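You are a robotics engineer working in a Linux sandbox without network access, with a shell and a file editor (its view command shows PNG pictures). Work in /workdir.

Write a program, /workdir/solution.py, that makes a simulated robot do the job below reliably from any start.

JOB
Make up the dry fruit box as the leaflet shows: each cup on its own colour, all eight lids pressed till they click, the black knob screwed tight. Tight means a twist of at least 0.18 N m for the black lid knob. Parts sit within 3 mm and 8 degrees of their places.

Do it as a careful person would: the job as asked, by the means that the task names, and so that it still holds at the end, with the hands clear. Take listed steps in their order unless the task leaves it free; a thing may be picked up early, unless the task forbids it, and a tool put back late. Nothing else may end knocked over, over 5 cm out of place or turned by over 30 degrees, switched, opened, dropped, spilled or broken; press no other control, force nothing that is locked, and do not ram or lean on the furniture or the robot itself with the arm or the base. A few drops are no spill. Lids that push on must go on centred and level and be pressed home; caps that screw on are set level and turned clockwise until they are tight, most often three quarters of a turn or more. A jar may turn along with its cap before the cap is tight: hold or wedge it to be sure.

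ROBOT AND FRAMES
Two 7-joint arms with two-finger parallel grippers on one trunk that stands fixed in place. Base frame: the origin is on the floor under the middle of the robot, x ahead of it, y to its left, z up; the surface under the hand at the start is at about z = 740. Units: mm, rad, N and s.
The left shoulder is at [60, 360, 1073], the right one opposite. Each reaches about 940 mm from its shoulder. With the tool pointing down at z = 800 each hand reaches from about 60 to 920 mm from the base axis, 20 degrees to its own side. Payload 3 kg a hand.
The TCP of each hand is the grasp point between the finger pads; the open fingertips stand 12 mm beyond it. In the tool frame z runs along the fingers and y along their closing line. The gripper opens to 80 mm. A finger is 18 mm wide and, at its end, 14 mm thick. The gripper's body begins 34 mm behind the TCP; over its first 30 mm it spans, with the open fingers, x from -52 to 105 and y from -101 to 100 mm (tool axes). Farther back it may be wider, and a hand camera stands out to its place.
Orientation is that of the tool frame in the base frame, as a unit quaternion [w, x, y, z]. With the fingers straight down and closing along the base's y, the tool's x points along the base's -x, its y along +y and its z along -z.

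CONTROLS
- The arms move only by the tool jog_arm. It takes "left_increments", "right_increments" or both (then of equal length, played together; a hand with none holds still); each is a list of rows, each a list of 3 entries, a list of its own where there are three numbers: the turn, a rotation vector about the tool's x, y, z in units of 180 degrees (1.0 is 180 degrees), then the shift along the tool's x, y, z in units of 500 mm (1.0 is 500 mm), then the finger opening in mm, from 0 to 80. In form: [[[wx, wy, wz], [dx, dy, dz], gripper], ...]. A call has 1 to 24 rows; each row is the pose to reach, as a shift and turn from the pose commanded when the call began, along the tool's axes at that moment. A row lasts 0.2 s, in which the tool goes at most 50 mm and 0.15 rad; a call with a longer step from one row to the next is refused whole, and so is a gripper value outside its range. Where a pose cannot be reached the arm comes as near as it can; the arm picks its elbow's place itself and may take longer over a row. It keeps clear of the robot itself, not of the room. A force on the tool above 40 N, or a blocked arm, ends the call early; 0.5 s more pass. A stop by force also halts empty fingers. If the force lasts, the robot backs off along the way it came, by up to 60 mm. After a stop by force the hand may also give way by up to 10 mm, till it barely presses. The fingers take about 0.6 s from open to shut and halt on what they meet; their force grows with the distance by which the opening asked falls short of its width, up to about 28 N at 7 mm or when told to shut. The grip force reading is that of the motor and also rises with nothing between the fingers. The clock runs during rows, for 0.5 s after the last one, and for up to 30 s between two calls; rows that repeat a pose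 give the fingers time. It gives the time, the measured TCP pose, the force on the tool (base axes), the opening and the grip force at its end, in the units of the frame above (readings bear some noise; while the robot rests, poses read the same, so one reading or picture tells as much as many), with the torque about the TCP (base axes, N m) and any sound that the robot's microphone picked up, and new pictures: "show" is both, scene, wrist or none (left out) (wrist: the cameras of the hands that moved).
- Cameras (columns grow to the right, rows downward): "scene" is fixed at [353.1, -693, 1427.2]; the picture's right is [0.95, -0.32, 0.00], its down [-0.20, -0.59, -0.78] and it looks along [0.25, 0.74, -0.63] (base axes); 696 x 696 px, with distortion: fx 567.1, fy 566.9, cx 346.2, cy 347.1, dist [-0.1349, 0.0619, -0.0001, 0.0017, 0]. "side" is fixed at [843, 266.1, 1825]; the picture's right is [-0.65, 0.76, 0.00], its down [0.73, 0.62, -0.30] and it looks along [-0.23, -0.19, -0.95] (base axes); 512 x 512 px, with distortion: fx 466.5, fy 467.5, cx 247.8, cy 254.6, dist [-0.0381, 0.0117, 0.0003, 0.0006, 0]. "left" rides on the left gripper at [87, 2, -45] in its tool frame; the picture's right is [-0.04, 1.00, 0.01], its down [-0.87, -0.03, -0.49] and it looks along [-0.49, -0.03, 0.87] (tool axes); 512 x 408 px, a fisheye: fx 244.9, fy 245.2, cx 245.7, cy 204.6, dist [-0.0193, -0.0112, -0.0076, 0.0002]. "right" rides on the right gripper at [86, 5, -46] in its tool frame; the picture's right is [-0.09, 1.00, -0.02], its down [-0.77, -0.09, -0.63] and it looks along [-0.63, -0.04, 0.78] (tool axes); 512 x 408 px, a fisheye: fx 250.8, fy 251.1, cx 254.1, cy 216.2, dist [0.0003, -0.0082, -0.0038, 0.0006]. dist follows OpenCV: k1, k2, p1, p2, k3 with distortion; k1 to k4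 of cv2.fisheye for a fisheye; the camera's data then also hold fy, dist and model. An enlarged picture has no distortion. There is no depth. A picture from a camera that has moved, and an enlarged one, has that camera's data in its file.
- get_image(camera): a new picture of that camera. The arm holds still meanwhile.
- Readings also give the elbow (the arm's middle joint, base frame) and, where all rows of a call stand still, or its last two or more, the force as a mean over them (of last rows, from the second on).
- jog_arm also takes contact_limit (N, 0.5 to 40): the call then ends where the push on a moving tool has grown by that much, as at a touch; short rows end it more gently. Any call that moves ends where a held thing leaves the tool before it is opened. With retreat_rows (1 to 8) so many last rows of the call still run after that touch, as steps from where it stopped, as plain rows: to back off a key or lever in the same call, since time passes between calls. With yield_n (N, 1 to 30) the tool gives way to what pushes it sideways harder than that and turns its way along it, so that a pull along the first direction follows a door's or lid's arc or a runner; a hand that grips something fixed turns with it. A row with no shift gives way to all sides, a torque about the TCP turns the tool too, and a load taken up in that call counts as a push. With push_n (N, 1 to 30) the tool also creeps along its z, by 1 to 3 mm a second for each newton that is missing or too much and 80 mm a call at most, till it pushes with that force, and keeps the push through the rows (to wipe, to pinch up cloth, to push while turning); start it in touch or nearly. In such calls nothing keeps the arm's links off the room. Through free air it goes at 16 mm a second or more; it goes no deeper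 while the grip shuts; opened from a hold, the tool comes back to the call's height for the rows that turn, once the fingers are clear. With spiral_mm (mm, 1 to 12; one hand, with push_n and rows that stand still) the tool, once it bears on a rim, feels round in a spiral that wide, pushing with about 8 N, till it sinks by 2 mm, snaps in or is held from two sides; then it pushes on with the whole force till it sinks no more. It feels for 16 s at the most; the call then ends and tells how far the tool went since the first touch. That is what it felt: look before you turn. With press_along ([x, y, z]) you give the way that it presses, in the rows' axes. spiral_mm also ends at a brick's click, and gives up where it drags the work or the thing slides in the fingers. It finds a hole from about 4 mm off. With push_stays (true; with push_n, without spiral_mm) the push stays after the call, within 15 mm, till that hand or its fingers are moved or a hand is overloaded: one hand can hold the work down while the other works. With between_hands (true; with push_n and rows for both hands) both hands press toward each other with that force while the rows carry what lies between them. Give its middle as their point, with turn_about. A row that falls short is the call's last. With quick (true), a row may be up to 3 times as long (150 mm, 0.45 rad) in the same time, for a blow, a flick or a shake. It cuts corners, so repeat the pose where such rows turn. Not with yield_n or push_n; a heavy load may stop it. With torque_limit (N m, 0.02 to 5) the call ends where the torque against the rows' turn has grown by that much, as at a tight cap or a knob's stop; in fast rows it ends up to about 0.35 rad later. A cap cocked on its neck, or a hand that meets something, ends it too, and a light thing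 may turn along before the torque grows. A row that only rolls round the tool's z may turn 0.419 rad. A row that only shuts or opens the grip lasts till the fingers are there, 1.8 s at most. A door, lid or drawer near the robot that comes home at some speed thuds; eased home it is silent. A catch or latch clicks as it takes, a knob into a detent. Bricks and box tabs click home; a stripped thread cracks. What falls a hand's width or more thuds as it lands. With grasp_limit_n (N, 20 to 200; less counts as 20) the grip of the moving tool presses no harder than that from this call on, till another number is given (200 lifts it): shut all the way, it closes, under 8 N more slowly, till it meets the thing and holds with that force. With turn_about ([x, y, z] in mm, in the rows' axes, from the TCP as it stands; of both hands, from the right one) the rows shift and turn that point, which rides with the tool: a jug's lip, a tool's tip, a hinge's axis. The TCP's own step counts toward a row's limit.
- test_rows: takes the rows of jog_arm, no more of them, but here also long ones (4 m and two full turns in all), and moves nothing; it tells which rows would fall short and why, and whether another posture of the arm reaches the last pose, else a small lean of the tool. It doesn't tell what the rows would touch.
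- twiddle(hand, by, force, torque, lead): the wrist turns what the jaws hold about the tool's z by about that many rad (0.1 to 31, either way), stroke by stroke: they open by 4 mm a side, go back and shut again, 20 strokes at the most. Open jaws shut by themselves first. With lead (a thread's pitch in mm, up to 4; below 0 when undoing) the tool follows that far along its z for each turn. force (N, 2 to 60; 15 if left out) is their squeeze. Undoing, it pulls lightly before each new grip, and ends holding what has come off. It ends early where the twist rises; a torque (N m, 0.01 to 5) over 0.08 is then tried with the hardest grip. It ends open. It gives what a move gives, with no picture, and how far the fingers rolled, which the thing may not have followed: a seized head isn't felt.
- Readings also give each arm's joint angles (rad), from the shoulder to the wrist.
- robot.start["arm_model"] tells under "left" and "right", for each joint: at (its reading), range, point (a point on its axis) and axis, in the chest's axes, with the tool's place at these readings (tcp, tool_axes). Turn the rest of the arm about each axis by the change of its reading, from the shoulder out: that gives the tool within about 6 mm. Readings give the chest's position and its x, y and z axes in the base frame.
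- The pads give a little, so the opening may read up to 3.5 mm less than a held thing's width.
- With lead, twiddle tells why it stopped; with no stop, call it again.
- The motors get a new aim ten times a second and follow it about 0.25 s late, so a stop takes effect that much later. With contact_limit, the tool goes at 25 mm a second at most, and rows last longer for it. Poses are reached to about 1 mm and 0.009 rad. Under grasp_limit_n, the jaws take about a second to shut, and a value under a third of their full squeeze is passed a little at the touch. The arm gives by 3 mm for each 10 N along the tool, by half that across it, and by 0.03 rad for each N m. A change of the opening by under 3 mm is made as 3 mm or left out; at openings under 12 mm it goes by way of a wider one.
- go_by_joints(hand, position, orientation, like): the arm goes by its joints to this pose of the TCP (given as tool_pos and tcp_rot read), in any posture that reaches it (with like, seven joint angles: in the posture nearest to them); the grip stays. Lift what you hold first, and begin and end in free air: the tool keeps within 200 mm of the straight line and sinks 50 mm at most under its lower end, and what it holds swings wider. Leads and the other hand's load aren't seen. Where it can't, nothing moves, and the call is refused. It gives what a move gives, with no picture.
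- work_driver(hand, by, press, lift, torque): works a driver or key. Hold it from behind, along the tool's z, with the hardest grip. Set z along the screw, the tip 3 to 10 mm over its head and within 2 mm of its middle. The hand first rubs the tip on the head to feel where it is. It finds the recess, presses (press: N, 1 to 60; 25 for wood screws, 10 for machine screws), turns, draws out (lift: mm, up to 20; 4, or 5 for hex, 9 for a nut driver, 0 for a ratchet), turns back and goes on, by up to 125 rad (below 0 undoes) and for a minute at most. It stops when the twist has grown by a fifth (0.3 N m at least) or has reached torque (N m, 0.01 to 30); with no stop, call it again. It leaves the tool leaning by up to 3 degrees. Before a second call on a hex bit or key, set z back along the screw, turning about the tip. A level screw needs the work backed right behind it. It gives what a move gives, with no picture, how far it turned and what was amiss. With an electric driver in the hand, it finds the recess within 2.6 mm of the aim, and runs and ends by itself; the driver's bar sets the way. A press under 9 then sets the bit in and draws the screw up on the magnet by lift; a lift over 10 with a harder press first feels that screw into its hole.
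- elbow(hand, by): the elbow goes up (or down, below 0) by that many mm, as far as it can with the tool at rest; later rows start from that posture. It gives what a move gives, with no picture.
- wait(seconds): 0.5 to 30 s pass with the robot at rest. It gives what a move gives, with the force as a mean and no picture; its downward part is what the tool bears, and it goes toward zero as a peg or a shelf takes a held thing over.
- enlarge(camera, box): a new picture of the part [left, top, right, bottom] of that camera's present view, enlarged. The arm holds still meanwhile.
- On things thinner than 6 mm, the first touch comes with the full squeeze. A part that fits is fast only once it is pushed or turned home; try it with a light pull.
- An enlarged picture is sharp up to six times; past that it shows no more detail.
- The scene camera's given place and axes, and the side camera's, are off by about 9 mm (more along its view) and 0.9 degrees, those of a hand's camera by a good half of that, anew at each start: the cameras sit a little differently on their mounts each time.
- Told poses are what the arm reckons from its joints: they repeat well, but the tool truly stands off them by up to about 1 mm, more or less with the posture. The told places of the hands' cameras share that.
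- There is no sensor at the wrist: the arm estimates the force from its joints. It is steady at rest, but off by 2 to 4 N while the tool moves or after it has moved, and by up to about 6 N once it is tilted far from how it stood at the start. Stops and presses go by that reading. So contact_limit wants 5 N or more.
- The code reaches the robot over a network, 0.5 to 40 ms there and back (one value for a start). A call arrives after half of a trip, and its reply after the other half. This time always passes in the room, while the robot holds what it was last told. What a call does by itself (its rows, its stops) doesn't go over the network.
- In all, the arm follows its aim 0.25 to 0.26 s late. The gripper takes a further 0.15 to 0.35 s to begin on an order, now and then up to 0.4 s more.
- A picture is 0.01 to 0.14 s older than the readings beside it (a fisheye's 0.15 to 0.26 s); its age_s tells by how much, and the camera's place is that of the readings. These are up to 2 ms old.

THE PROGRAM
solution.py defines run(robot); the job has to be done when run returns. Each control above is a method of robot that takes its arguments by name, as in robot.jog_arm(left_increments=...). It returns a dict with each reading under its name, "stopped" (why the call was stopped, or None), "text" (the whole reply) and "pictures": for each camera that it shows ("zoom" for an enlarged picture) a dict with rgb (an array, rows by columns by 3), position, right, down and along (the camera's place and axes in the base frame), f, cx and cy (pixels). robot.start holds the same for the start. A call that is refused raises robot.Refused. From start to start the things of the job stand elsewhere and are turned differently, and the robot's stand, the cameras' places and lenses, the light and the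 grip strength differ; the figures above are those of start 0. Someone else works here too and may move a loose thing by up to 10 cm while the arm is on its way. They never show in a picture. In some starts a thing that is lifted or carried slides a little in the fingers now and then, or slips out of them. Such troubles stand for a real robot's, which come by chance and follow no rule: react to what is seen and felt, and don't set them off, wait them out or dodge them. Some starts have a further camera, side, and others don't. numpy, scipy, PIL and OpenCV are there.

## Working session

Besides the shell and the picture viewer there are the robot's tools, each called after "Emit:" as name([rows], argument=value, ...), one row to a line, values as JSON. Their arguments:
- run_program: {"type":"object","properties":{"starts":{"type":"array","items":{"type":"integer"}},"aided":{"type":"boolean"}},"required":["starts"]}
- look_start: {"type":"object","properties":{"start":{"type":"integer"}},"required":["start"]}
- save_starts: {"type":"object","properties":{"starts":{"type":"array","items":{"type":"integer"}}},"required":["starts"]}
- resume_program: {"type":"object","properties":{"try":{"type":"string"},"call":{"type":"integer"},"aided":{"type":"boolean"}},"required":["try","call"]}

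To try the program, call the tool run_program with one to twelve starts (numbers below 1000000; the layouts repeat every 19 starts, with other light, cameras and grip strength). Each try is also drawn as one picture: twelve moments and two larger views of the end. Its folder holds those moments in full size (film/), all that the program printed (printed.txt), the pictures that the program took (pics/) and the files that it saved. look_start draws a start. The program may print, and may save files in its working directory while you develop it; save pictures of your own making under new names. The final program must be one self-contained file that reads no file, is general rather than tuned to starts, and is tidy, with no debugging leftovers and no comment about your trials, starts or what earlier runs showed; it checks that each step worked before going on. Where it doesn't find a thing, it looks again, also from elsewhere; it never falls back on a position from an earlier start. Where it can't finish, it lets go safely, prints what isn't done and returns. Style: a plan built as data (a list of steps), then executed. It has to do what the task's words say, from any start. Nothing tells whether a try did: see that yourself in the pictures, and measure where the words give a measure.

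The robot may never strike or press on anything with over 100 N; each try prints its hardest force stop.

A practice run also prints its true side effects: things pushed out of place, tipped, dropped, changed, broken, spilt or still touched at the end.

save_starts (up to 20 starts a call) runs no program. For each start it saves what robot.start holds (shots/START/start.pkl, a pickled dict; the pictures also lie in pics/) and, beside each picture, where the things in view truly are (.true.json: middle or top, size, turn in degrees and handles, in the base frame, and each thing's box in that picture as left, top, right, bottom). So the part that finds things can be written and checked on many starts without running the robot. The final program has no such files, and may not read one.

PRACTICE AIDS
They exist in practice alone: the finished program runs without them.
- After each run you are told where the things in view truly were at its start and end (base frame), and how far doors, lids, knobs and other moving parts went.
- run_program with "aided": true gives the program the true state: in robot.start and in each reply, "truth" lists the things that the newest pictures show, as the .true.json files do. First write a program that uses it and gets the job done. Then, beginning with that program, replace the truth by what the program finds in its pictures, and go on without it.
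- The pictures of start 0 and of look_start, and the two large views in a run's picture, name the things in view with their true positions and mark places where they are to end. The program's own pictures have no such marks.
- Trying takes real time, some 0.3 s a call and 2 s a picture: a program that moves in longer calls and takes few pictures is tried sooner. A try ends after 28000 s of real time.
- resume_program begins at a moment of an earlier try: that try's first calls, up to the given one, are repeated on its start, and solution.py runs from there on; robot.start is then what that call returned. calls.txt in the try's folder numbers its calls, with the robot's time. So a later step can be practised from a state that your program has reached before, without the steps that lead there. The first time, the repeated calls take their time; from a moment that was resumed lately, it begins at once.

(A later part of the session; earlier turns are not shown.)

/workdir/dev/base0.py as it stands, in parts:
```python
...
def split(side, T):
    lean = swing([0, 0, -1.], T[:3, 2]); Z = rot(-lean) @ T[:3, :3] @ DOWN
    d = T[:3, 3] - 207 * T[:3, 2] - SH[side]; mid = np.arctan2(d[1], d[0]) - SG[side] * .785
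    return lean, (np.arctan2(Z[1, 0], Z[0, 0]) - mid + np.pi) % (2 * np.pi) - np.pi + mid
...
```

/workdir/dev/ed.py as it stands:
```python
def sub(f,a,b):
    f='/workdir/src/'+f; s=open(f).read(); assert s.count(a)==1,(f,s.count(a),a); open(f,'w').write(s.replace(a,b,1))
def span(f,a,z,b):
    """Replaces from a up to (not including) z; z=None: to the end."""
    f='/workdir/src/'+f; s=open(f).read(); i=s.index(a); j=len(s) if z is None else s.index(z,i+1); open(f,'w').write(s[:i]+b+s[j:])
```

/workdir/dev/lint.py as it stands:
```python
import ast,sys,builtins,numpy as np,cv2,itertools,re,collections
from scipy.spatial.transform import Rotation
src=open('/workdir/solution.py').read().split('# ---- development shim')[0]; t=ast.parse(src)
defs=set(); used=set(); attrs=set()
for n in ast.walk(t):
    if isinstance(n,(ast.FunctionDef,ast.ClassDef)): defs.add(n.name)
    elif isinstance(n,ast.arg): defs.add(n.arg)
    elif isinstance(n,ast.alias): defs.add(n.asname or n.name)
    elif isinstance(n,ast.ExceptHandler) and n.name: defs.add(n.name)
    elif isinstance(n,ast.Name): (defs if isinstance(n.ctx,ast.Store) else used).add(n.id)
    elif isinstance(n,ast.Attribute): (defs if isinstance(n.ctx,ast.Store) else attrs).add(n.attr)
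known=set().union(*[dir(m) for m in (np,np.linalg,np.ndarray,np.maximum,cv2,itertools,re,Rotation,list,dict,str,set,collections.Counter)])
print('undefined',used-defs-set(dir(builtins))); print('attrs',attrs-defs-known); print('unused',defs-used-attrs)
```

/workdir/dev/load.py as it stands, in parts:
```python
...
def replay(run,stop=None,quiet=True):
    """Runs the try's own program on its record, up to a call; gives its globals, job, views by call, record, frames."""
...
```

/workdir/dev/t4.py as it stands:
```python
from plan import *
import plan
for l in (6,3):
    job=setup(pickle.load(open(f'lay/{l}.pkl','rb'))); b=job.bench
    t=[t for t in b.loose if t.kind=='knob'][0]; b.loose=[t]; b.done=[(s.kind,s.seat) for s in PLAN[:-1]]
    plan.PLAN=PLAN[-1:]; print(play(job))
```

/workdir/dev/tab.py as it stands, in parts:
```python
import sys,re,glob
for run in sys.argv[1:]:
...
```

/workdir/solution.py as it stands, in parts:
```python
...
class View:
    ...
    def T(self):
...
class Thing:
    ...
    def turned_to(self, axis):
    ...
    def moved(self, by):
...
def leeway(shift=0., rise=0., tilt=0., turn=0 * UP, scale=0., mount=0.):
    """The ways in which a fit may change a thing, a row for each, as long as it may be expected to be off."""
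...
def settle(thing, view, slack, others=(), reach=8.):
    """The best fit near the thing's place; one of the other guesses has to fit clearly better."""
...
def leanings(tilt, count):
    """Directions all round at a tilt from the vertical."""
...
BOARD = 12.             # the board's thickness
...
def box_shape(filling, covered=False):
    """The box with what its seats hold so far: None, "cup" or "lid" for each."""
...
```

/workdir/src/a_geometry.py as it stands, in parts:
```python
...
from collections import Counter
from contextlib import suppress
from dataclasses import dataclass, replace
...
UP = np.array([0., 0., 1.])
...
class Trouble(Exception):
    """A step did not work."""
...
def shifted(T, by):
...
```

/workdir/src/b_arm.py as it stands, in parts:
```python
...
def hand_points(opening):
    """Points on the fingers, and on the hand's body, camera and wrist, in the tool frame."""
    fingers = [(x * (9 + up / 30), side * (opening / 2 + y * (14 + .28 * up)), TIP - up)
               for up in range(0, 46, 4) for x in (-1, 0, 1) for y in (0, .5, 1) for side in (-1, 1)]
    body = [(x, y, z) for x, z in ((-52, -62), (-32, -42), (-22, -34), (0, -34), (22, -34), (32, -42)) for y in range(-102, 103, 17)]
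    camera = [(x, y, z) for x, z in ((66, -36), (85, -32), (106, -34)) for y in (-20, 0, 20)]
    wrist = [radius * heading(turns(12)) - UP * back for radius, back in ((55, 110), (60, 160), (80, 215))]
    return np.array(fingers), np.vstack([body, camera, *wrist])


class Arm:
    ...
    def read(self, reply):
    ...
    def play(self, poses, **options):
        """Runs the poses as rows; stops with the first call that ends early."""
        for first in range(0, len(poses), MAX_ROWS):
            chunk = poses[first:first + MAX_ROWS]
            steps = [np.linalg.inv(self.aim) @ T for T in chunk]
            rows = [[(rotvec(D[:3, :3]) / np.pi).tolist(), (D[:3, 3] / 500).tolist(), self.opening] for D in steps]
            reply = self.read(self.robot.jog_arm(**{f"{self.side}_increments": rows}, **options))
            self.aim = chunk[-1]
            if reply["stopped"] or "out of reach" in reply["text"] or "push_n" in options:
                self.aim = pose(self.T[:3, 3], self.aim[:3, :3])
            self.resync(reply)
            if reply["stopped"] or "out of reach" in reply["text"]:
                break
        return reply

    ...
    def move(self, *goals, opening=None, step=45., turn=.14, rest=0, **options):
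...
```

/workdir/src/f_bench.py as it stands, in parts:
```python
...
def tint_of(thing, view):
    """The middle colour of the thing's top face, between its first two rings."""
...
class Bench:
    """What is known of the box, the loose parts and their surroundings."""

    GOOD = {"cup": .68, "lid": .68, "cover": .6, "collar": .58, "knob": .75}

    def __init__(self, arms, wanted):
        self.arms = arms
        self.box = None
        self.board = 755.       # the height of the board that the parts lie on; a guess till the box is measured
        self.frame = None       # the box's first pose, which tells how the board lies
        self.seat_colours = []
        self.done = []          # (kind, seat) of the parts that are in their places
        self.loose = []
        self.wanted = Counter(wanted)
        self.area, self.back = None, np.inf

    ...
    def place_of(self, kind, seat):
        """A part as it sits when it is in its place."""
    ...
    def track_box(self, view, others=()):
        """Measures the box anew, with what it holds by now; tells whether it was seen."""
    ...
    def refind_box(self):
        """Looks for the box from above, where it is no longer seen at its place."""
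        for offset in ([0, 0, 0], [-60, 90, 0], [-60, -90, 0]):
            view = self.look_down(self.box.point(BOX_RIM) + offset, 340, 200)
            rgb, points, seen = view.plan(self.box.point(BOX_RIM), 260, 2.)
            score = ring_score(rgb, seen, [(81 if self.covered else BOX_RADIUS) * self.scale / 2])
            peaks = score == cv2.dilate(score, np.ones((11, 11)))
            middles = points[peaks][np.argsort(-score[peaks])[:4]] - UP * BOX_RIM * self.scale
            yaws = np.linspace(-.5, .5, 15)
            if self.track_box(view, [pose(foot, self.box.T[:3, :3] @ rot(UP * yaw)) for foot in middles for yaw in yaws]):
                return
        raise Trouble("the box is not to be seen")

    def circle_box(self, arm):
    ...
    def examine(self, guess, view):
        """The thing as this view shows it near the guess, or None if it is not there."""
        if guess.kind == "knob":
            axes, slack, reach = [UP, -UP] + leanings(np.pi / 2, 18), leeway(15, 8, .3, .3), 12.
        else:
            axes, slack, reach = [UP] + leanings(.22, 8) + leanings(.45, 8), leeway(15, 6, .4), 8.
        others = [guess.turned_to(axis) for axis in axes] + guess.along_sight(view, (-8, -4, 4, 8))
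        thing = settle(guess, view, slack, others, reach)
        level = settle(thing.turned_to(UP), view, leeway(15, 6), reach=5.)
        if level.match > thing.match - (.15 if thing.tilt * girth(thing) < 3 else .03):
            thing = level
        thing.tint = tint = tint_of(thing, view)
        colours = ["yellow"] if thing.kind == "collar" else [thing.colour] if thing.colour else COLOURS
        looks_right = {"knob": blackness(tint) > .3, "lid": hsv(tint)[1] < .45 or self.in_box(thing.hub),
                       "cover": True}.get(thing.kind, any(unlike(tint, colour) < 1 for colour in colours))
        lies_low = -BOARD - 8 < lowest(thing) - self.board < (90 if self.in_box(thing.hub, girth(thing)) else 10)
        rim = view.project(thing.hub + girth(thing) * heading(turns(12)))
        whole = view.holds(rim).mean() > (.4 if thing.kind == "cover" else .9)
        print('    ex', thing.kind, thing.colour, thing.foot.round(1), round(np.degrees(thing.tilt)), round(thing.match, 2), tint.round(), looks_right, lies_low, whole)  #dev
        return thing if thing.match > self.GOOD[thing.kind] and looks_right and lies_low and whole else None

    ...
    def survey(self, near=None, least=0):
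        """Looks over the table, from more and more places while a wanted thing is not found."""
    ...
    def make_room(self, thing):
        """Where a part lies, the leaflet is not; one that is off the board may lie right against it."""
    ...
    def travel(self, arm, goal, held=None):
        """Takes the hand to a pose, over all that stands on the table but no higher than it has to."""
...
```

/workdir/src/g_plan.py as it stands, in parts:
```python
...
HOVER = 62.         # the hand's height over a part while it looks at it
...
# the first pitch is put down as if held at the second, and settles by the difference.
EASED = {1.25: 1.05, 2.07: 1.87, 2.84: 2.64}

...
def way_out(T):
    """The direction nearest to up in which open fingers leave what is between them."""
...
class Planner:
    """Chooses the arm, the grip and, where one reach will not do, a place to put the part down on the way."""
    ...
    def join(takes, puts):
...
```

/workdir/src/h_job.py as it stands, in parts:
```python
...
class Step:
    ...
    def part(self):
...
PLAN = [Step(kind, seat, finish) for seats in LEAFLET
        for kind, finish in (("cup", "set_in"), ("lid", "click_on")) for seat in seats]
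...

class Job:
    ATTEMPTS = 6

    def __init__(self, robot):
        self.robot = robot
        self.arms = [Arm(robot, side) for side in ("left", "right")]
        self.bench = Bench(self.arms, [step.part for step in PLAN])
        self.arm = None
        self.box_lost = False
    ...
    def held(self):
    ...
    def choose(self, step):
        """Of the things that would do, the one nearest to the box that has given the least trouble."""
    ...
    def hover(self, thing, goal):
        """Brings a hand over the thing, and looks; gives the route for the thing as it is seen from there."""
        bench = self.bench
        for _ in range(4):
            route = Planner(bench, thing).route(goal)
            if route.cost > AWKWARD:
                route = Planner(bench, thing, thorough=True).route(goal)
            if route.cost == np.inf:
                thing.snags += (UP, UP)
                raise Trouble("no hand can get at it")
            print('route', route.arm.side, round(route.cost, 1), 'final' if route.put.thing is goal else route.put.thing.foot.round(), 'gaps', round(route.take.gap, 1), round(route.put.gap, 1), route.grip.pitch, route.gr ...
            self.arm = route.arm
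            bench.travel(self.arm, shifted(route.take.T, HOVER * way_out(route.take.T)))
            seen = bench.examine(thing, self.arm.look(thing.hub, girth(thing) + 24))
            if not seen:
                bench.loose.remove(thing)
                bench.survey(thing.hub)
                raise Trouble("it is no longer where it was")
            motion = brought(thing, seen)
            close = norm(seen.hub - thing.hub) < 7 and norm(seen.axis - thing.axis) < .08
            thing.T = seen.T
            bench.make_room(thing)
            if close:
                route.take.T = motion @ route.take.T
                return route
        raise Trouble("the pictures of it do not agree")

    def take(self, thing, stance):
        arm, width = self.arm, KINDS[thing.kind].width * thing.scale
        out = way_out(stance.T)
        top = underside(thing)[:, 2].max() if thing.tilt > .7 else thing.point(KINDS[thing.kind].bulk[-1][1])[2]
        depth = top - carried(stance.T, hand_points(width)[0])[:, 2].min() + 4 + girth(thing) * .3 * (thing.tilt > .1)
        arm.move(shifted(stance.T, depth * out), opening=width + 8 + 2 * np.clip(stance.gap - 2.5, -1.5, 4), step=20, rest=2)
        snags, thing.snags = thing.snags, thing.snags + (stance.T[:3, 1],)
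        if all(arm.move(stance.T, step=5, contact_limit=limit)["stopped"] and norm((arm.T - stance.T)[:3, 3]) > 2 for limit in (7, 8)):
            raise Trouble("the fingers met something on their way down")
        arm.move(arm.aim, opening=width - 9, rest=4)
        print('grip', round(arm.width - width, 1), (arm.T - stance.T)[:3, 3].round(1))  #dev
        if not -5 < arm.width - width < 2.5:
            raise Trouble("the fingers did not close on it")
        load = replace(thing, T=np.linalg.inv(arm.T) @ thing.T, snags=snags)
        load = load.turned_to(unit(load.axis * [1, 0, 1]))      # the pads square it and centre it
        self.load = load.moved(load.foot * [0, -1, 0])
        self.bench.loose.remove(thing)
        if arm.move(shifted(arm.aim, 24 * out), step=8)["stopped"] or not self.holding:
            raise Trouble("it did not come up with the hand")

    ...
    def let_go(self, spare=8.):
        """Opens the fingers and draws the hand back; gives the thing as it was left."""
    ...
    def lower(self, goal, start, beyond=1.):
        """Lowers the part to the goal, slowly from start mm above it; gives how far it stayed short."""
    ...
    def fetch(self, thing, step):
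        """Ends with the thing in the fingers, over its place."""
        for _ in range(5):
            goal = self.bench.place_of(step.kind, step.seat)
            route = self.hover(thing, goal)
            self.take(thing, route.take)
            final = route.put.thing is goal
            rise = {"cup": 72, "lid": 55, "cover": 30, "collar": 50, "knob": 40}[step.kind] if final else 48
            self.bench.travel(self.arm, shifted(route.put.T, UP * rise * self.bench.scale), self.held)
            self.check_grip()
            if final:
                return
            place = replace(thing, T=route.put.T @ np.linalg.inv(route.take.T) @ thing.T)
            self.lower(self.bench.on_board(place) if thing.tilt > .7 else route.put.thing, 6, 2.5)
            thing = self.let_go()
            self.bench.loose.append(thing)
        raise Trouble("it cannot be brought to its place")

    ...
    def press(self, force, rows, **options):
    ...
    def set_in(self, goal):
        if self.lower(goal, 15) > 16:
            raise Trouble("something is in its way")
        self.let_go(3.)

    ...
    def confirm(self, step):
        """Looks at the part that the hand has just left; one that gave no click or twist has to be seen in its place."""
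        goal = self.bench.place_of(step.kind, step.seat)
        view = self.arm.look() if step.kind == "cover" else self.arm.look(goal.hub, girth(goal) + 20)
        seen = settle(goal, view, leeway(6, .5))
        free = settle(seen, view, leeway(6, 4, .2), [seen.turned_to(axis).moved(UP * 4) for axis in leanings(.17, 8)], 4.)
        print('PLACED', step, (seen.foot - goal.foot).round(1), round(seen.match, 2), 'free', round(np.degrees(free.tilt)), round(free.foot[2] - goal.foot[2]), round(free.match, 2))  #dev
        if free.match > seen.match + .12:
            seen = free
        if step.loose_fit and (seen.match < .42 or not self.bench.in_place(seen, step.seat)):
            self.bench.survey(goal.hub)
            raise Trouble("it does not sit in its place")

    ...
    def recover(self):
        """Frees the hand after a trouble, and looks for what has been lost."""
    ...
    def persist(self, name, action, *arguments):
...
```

View /workdir/dev/a.png

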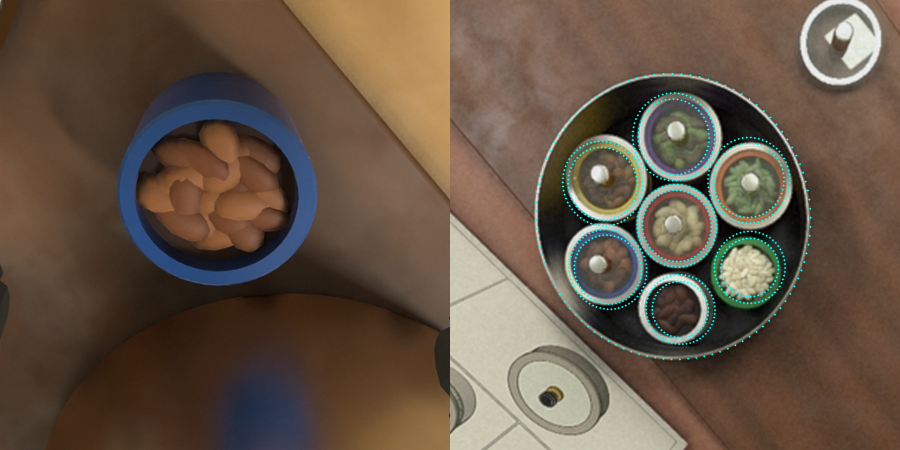

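```bash
cd /workdir/dev; python3 - <<'EOF'
from ed import *
sub('b_arm.py','''    body = [(x, y, z) for x, z in ((-52, -62), (-32, -42), (-22, -34), (0, -34), (22, -34), (32, -42)) for y in range(-102, 103, 17)]
''','''    profile = (-52, -45), (-40, -39), (-27, -34), (-10, -34), (8, -34), (24, -34), (34, -42)
    body = [(x, y, z) for x, z in profile for y in range(-102, 103, 17)]
''')
sub('g_plan.py','{1.25: 1.05, 2.07: 1.87, 2.84: 2.64}','{1.22: 1., 2.2: 1.95, 2.78: 2.53}')
sub('f_bench.py','leanings(np.pi / 2, 18)','leanings(1.4, 18)')
sub('f_bench.py','"knob": .75}','"knob": .7}')
sub('f_bench.py','lies_low = -BOARD - 8 <','lies_low = -BOARD - (18 if thing.shape.smooth else 8) <')
sub('f_bench.py','''for yaw in yaws]):
                return
''','''for yaw in yaws]):
                self.track_box(view)
                return
''')
sub('f_bench.py','yaws = np.linspace(-.5, .5, 15)','yaws = np.linspace(-.5, .5, 21)')
sub('h_job.py','''            thing.T = seen.T
            bench.make_room(thing)
''','''            thing.T = seen.T
''')
sub('h_job.py','''            route = Planner(bench, thing).route(goal)
            if route.cost > AWK''','''            bench.make_room(thing)
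            route = Planner(bench, thing).route(goal)
            if route.cost > AWK''')
sub('h_job.py','''            bench.travel(self.arm, shifted(route.take.T, HOVER * way_out(route.take.T)))
''','''            with noting_snag(thing, route.take):
                bench.travel(self.arm, shifted(route.take.T, HOVER * way_out(route.take.T)))
''')
sub('h_job.py','''        snags, thing.snags = thing.snags, thing.snags + (stance.T[:3, 1],)
''','')
sub('h_job.py','@ thing.T, snags=snags)','@ thing.T, snags=())')
sub('h_job.py','''            self.take(thing, route.take)
''','''            with noting_snag(thing, route.take):
                self.take(thing, route.take)
''')
sub('h_job.py','''class Job:''','''@contextmanager
def noting_snag(thing, stance):
    """After a trouble, the thing is next taken along another line."""
    try:
        yield
    except Trouble:
        thing.snags += (stance.T[:3, 1],)
        raise


class Job:''')
sub('a_geometry.py','import suppress','import contextmanager, suppress')
span('h_job.py','        free = settle(seen, view, leeway(6, 4',"        print('PLACED'",'''        free = settle(seen, view, leeway(6, 4, .2), [goal.turned_to(axis).moved(UP * 4) for axis in leanings(.18, 12)])
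''')
sub('h_job.py','''            self.bench.survey(goal.hub)
''','''            self.bench.loose += [replace(seen, tint=tint_of(seen, view))] * (seen.match > .6)
            self.bench.survey(goal.hub)
''')
span('h_job.py','        if self.lower(goal, 15) > 16:','        self.let_go(3.)','''        short = self.lower(goal, 15)
        if short > 16:
            raise Trouble("something is in its way")
        if short > 3.5:
            self.press(6, 4, spiral_mm=3)
            print('pressed', (self.held.foot - goal.foot).round(1))  #dev
''')
EOF
cat > resume.py <<'EOF'
"""usage: resume.py run call 'code'  -> writes solution.py that restores the job's state and runs code"""
from load import *
import subprocess,base64
rn,n,code=sys.argv[1],int(sys.argv[2]),sys.argv[3]
g,job,V,rec,fr=replay(rn,n); b=job.bench
th=lambda t:t and (t.kind,t.T,t.colour,t.match,tuple(getattr(t,'tint',())))
st=dict(rec[0][2]); st.pop('truth',0); st['pictures']={c:{**st['pictures'][c],'rgb':None} for c in ('left','right')}
S=dict(start=st,me=[a.mount_error for a in job.arms],op=[a.opening for a in job.arms],box=b.box.T,s=b.scale,loose=[th(t) for t in b.loose],load=th(job.load),arm=job.arm and job.arm.side,
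 b={k:getattr(b,k) for k in ('board','frame','seat_colours','done','wanted','area','back')},last={**[r for _,_,r in rec[:n+1] if isinstance(r,dict) and 't' in r][-1],'pictures':0,'truth':0})
for i,a in enumerate(job.arms):
    rows=[kw[a.side+'_increments'] for _,kw,_ in rec[:n+1] if a.side+'_increments' in kw]; S['op'][i]=rows[-1][-1][2]
subprocess.run('/workdir/dev/build.sh'); s=open('/workdir/solution.py').read()
new=f'''
def restore(robot):
    import pickle,base64
    S=pickle.loads(base64.b64decode({base64.b64encode(pickle.dumps(S))!r}))
    for p in S['start']['pictures'].values(): p['rgb']=np.zeros((408,512,3),np.uint8)
    robot.start=S['start']; job=Job(robot); b=job.bench; b.__dict__.update(S['b'])
    for a,m,o in zip(job.arms,S['me'],S['op']):
        a.mount_error=m; a.opening=o; a.read(S['last']); a.aim=a.T
        if a.side==S['arm']: job.arm=a
    b.box=Thing('box',box_shape([None]*7),S['box'],S['s'])
    th=lambda t:t and replace(b.part(t[0],t[1]),colour=t[2],match=t[3],tint=t[4])
    b.loose=list(map(th,S['loose'])); job.load=th(S['load']); return job
def run(robot):
    job=restore(robot); b=bench=job.bench; todo=PLAN[len(b.done):]; step=todo[0]; goal=b.place_of(step.kind,step.seat)
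    def do(s): print('STEP',s); job.persist(s,job.attempt,s)
    def drop(s,off,up=0):
        print('STEP',s); job.fetch(job.choose(s),s); a=job.arm; a.move(shifted(a.aim,[*off,up]),rest=1); a.move(a.aim,opening=a.width+12,rest=5); print('TROUBLE dropped on purpose'); job.recover()
'''+''.join('    '+l+'\n' for l in code.split('\n'))
s=s.replace('# ---- development shim',new+'# ---- development shim'); open('/workdir/solution.py','w').write(s)
open(sorted(glob.glob('/workdir/dev/builds/*'))[-1],'w').write(s)
EOF
./build.sh; python3 lint.py; python3 t4.py; sed -n '/^STEP white/,/^PLACED/p' ../runs/017_start25/printed.txt | tail -9 | cut -c1-110; python3 resume.py 017_start25 336 "try: job.confirm(step)
except Trouble as e: print('TROUBLE',e); job.recover()
do(step)
drop(todo[1],(0,-25)); do(todo[1])
drop(todo[2],(-25,-20)); do(todo[2])
drop(todo[3],(0,0)); do(todo[3])
drop(todo[4],(10,35)); do(todo[4])
drop(todo[5],(-40,-20),-10); do(todo[5])
do(todo[6])"
```

```text
1584 solution.py
undefined set()
attrs {'Refused', 'get_image', 'enlarge', 'jog_arm'}
unused {'set_in', 'slip_on', '__str__', '__init__', '_', 'run', 'screw_on', 'click_on'}
['knob@692,-416:r17(p2.8 g10/86)>l8(p1.2 g117/96)>l0(p0.0 g94/18)']
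['knob@718,-405:r11(p-1.6 g29/91)>l7(p1.2 g90/72)>l0(p0.0 g84/20)']
  #332 637.4 r [612.2, -57.4, 804.6] F [-0.5, 1.9, -1.1] Tz -0.12 w 44.8 23.7 {'contact_limit': 6} ['touch@8']
lower [0.  0.8 6.3]
  #333 639.5 r [612.7, -57.3, 803.1] F [-0.5, 2.1, -0.1] Tz 0.06 w 44.8 23.6 {'contact_limit': 9} ['touch@6']
lower [0.7 0.8 4.8]
  #334 641.4 r [612.4, -58.4, 802.8] F [-0.2, 2.0, -0.9] Tz 0.0 w 52.8 0.2  
  #335 642.7 r [612.2, -59.2, 864.4] F [0.5, 1.4, -0.9] Tz -0.17 w 52.8 0.0  
  #336 643.9 r [612.1, -59.0, 864.4] F [0.2, 1.8, -1.0] Tz -0.21 w 79.8 0.0  
  #337 enlarge
PLACED white cup [0.6 0.3 1.7] 0.4 free 5 3 0.62
1584 solution.py
```

Emit:
resume_program(try="017_start25", call=336, aided=true)

```text
start 25: the program ran to its end; ended at 1555 s after 371 calls; force stops 0; side effects: none; picture: runs/018_start25/film.png
truly, at the start (base frame, mm): red cashew cup middle [612.0, -334.0, 774.0], turned -6.0 degrees; blue almond cup middle [446.0, -395.0, 774.0], turned -165.0 degrees; yellow raisin cup middle [414.0, -283.0, 774.0], turned 158.0 degrees; purple pistachio cup middle [502.0, -229.0, 774.0], turned 39.0 degrees; orange cardamom cup middle [475.0, -299.0, 774.0], turned -13.0 degrees; green melon seed cup middle [352.0, -437.0, 774.0], turned 28.0 degrees; white date cup middle [529.0, -482.0, 774.0], turned 109.0 degrees; brass knob collar middle [354.0, -191.0, 763.0], turned 29.0 degrees; small clear cup lid middle [663.0, 11.0, 769.0], turned -39.0 degrees; small clear cup lid middle [597.0, 43.0, 769.0], turned 38.0 degrees; small clear cup lid middle [523.0, 285.0, 769.0], turned 12.0 degrees; small clear cup lid middle [497.0, 195.0, 769.0], turned 81.0 degrees; small clear cup lid middle [488.0, 116.0, 769.0], turned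 123.0 degrees; small clear cup lid middle [464.0, 10.0, 769.0], turned 51.0 degrees; small clear cup lid middle [323.0, -302.0, 769.0], turned -170.0 degrees; large window lid middle [639.0, 178.0, 773.0], turned 83.0 degrees
truly, at the end (base frame, mm): red cashew cup middle [575.0, -97.0, 777.0], turned -2.0 degrees; blue almond cup middle [631.0, -111.0, 777.0], turned 170.0 degrees; yellow raisin cup middle [592.0, -151.0, 777.0], turned 99.0 degrees; purple pistachio cup middle [537.0, -139.0, 777.0], turned 38.0 degrees; orange cardamom cup middle [520.0, -84.0, 777.0], turned -41.0 degrees; green melon seed cup middle [560.0, -41.0, 787.0], turned -45.0 degrees; white date cup middle [615.0, -55.0, 777.0], turned -166.0 degrees; brass knob collar middle [354.0, -191.0, 763.0], turned 29.0 degrees; small clear cup lid middle [575.0, -97.0, 799.0], turned -59.0 degrees; small clear cup lid middle [631.0, -111.0, 799.0], turned 104.0 degrees; small clear cup lid middle [523.0, 285.0, 769.0], turned 12.0 degrees; small clear cup lid middle [520.0, -84.0, 799.0], turned 99.0 degrees; small clear cup lid middle [537.0, -139.0, 799.0], turned 133.0 degrees; small clear cup lid middle [592.0, -151.0, 799.0], turned 20.0 degrees; small clear cup lid middle [323.0, -302.0, 769.0], turned -170.0 degrees; large window lid middle [639.0, 178.0, 773.0], turned 83.0 degrees
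```

```bash
cd /workdir; ls runs | tail -1; python3 dev/tab.py 018 | sed 's/ free / f/g'; grep -E "^(twists|cpu|Trace|\w+Error)" runs/018*/printed.txt
```

```text
018_start25
== 018_start25
 P[0.2 -0.1 1.8] 0.47 f12 3 0.83 !s not sit in its place
white    |l5.9 g2.1 !no longer where it was |l5.7 g2.1 !no longer where it was |l5.6 g2.1 !no longer where it was |l6.0 g2.1 |l7.7 g2.1 !no longer where it was |l5.9 g2.1 h-1.2/0.79 b0.87 14.7 3.3 3.3 P[1.5 -0. -1.3] 0.69 f1 -3 0.64
green    |r7.3 g-1.9 h-0.3/0.87 !BLE dropped on purpose
green    !p it is not to be seen !p it is not to be seen !p it is not to be seen !p it is not to be seen !p it is not to be seen !p it is not to be seen
Traceback (most recent call last):
cpu 292
```

```bash
cd /workdir; ls; ls dev runs; wc -l src/*; cat dev/build.sh; cat src/a_geometry.py src/b_arm.py
```

```text
dev
pics
runs
shots
solution.py
src
start0
dev:
a.png
b.png
base0.py
box0.pkl
build.sh
builds
ed.py
exp1.py
exp2.py
g1.py
g10.py
g11.py
g2.py
g3.py
g4.py
g5.py
g6.py
g7.py
g8.py
g9.py
lay
lint.py
load.py
odd.py
plan.py
rec.py
resume.py
sheet.py
side0.png
side1.png
side2.png
survey.py
t1.py
t2.py
t3.py
t4.py
t5.py
t6.py
tab.py
vis0.py

runs:
002_start5
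004_start0
005_start0
005_start17
005_start3
006_start0
006_start17
006_start3
006_start5
007_start3
007_start5
008_start1
009_start1
009_start4
010_start20
010_start3
010_start4
011_start4
012_start4
013_start4
014_start0
014_start17
014_start2
014_start5
015_start0
015_start17
015_start2
015_start5
016_start10
016_start15
016_start16
016_start36
016_start6
016_start8
017_start11
017_start12
017_start13
017_start14
017_start18
017_start25
017_start29
017_start7
017_start9
018_start25
   84 src/a_geometry.py
  156 src/b_arm.py
   93 src/c_view.py
  221 src/d_fit.py
   81 src/e_parts.py
  394 src/f_bench.py
  170 src/g_plan.py
  352 src/h_job.py
 1551 total
#!/bin/sh
cd /workdir
if [ "$1" = final ]; then cat src/[a-z]_*.py | grep -v '#dev$' > solution.py; else cat src/[a-z]_*.py dev/rec.py > solution.py; fi
n=$(ls runs | tail -1 | cut -c1-3); cp solution.py dev/builds/$(printf %03d $(expr $n + 1)).py
python3 -m py_compile solution.py && wc -l solution.py; rm -rf __pycache__
"""Makes up the dry fruit box: cups and their lids, the window lid, the collar and the knob."""
import itertools
import re
from collections import Counter
from contextlib import contextmanager, suppress
from dataclasses import dataclass, replace
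from functools import lru_cache

import cv2
import numpy as np
from scipy.ndimage import maximum_filter1d
from scipy.optimize import linear_sum_assignment
from scipy.spatial.transform import Rotation

# ---------------------------------------------------------------- geometry

UP = np.array([0., 0., 1.])
FINGERS_DOWN = np.diag([-1., 1., -1.])


class Trouble(Exception):
    """A step did not work."""


def pose(position, axes=np.eye(3)):
    T = np.eye(4)
    T[:3, :3], T[:3, 3] = axes, position
    return T


def rot(vector):
    return cv2.Rodrigues(np.array(vector, float))[0]


def rotvec(axes):
    return Rotation.from_matrix(axes).as_rotvec()


def norm(vector):
    return float(np.linalg.norm(vector))


def unit(vector):
    return np.asarray(vector, float) / max(norm(vector), 1e-9)


def wrap(angle):
    return (angle + np.pi) % (2 * np.pi) - np.pi


def heading(angle):
    return np.stack([np.cos(angle), np.sin(angle), np.zeros_like(angle)], -1)


def bearing(vector):
    return float(np.arctan2(vector[1], vector[0]))


def turns(count):
    return np.arange(count) * 2 * np.pi / count


def swing(a, b):
    """The shortest turn from direction a to direction b, as a rotation vector."""
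    normal = np.cross(a, b) + [1e-9, 0, 0]
    return unit(normal) * np.arctan2(norm(normal), np.dot(a, b))


def carried(T, points):
    return np.asarray(points, float) @ T[:3, :3].T + T[:3, 3]


def shifted(T, by):
    return pose(T[:3, 3] + by, T[:3, :3])


def at_height(T, z):
    return shifted(T, UP * (z - T[2, 3]))


def tool_axes(yaw, pitch=0.):
    return rot(UP * yaw) @ FINGERS_DOWN @ rot([0, pitch, 0])


# ---------------------------------------------------------------- the arms

WIDE = 80.          # full finger opening
TIP = 12.           # fingertips beyond the TCP
MAX_ROWS = 24


@lru_cache(maxsize=64)
def hand_points(opening):
    """Points on the fingers, and on the hand's body, camera and wrist, in the tool frame."""
    fingers = [(x * (9 + up / 30), side * (opening / 2 + y * (14 + .28 * up)), TIP - up)
               for up in range(0, 46, 4) for x in (-1, 0, 1) for y in (0, .5, 1) for side in (-1, 1)]
    profile = (-52, -45), (-40, -39), (-27, -34), (-10, -34), (8, -34), (24, -34), (34, -42)
    body = [(x, y, z) for x, z in profile for y in range(-102, 103, 17)]
    camera = [(x, y, z) for x, z in ((66, -36), (85, -32), (106, -34)) for y in (-20, 0, 20)]
    wrist = [radius * heading(turns(12)) - UP * back for radius, back in ((55, 110), (60, 160), (80, 215))]
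    return np.array(fingers), np.vstack([body, camera, *wrist])


class Arm:
    """One arm: its readings, what it can reach, and moves to poses in the base frame."""

    def __init__(self, robot, side):
        self.robot, self.side = robot, side
        self.sign = 1 if side == "left" else -1
        start = robot.start
        model = start["arm_model"][side]
        shoulder, elbow, wrist = np.array(model["point"])[[0, 3, 4]]
        hand, along = model["tcp"] - wrist, np.array(model["axis"][6])
        self.shoulder = shoulder + start["chest position"]
        self.upper, self.fore = norm(elbow - shoulder), norm(wrist - elbow)
        self.drop, self.crank = abs(hand @ along), norm(np.cross(hand, along))
        self.roll_range = model["range"][6]
        self.opening = WIDE
        self.clicks = 0
        self.read(start)
        self.aim = self.T
        self.lens = start["pictures"][side]
        self.mount = np.linalg.inv(self.T) @ told_pose(self.lens)
        self.mount_error = np.eye(4)

    def read(self, reply):
        w, x, y, z = reply[f"{self.side}_tcp_rot"]
        self.T = pose(reply[f"{self.side}_tool_pos"], Rotation.from_quat([x, y, z, w]).as_matrix())
        self.width = reply[f"{self.side}_gripper_width"]
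        self.squeeze = reply[f"{self.side}_grip_force"]
        self.force = np.array(reply[f"{self.side}_wrist_force"])
        self.torque = np.array(reply[f"{self.side}_torque"])
        self.roll = reply[f"{self.side}_joint angles"][6]
        self.clicks += bool(re.search("heard:.*(snap|click)", reply["text"]))
        return reply

    def posture(self, T):
        """Distance from shoulder to wrist, and the last joint's angle, with the elbow up."""
        along = T[:3, 2]
        back = T[:3, 3] - self.drop * along - self.shoulder
        forearm = back
        for _ in range(3):
            out = unit(forearm - (forearm @ along) * along)
            wrist = back - self.crank * out
            span, line = norm(wrist), unit(wrist)
            dip = np.arccos(np.clip((span ** 2 + self.fore ** 2 - self.upper ** 2) / (2 * span * self.fore), -1, 1)) + .21
            forearm = line * np.cos(dip) - unit(UP - line[2] * line) * np.sin(dip)
        middle = np.mean(self.roll_range)
        return span, middle + wrap(self.sign * np.arctan2(-out @ T[:3, 1], -out @ T[:3, 0]) - middle)

    def strain(self, T):
        """How awkward a pose is: 0 when easy, infinite when out of reach."""
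        span, roll = self.posture(T)
        slack = self.upper + self.fore - span
        spare = min(roll - self.roll_range[0], self.roll_range[1] - roll)
        if slack < 16 or span < 225 or spare < .3:
            return np.inf
        return max(0, 1 - slack / 45) ** 2 * 3 + max(0, 1 - span / 300) * 4 + max(0, 1 - spare / 1.2) ** 2

    def lean_and_yaw(self, T):
        """The tool's lean, and its yaw counted the way that the last joint can turn."""
        lean = swing(-UP, T[:3, 2])
        level = rot(-lean) @ T[:3, :3] @ FINGERS_DOWN
        x, y, _ = T[:3, 3] - self.drop * T[:3, 2] - self.shoulder
        near = np.arctan2(y, x) + self.sign * self.posture(T)[1]
        return lean, near + wrap(np.arctan2(level[1, 0], level[0, 0]) - near)

    def between(self, A, B, step, turn):
        (lean_a, yaw_a), (lean_b, yaw_b) = self.lean_and_yaw(A), self.lean_and_yaw(B)
        way = B[:3, 3] - A[:3, 3]
        count = 1 + int(max(norm(way) / step, (norm(lean_b - lean_a) + abs(yaw_b - yaw_a)) / turn))
        return [pose(A[:3, 3] + t * way, rot(lean_a + t * (lean_b - lean_a)) @ tool_axes(yaw_a + t * (yaw_b - yaw_a)))
                for t in np.arange(1, count + 1) / count]

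    def play(self, poses, **options):
        """Runs the poses as rows; stops with the first call that ends early."""
        for first in range(0, len(poses), MAX_ROWS):
            chunk = poses[first:first + MAX_ROWS]
            steps = [np.linalg.inv(self.aim) @ T for T in chunk]
            rows = [[(rotvec(D[:3, :3]) / np.pi).tolist(), (D[:3, 3] / 500).tolist(), self.opening] for D in steps]
            reply = self.read(self.robot.jog_arm(**{f"{self.side}_increments": rows}, **options))
            self.aim = chunk[-1]
            if reply["stopped"] or "out of reach" in reply["text"] or "push_n" in options:
                self.aim = pose(self.T[:3, 3], self.aim[:3, :3])
            self.resync(reply)
            if reply["stopped"] or "out of reach" in reply["text"]:
                break
        return reply

    def resync(self, reply):
        """Rows count from the commanded pose; where that is in doubt, the measured one stands in for it."""
        miss = np.linalg.inv(self.aim) @ self.T
        if "the measured one" in reply["text"] or norm(rotvec(miss[:3, :3])) > .02:
            self.aim = self.T
        elif norm(miss[:3, 3]) > 1.5:
            self.aim = pose(self.T[:3, 3], self.aim[:3, :3])

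    def move(self, *goals, opening=None, step=45., turn=.14, rest=0, **options):
        if opening is not None:
            self.opening = float(np.clip(opening, 0, WIDE))
        poses = [T for A, B in zip((self.aim,) + goals, goals) for T in self.between(A, B, step, turn)]
        return self.play(poses + poses[-1:] * rest, **options)

    def turn(self, angle, **options):
        """Rolls the hand clockwise, as seen from above; gives the twist that it then reads."""
        self.move(self.aim @ pose(0, rot(UP * angle)), turn=.2, **options)
        return self.torque[2]

    def wind_back(self, angle):
        """Rolls the hand back till it has room to turn clockwise by the angle."""
        room = abs(self.roll - self.roll_range[self.sign < 0]) - .4
        if room < angle:
            self.turn(room - angle)

    def twiddle(self, **options):
        reply = self.read(self.robot.twiddle(hand=self.side, **options))
        self.aim, self.opening = self.T, min(self.width, WIDE)
        return reply

    def park(self):
        home = pose([330, 540 * self.sign, 1100], tool_axes(0))
        if norm(home[:3, 3] - self.T[:3, 3]) > 10:
            self.move(at_height(self.T, max(self.T[2, 3], 960)), home)

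    def camera(self):
        return self.T @ self.mount @ self.mount_error

    def look(self, centre=None, radius=None):
        """A picture from the hand: all of it, or enlarged round a ball in the room."""
        if centre is None:
            return View(self.robot.get_image(camera=self.side)["pictures"][self.side], self)
        whole = View(self.lens, self, self.T @ self.mount)
        rows, columns = whole.rgb.shape[:2]
        angle = np.arcsin(min(radius / norm(centre - whole.T[:3, 3]), 1))
        half = np.clip(whole.focal[0] * angle, 42, 135)
        u, v = np.clip(whole.project(centre), half, [columns - half, rows - half])
        box = [int(u - half), int(v - half), int(u + half), int(v + half)]
        return View(self.robot.enlarge(camera=self.side, box=box)["pictures"]["zoom"], self)
```

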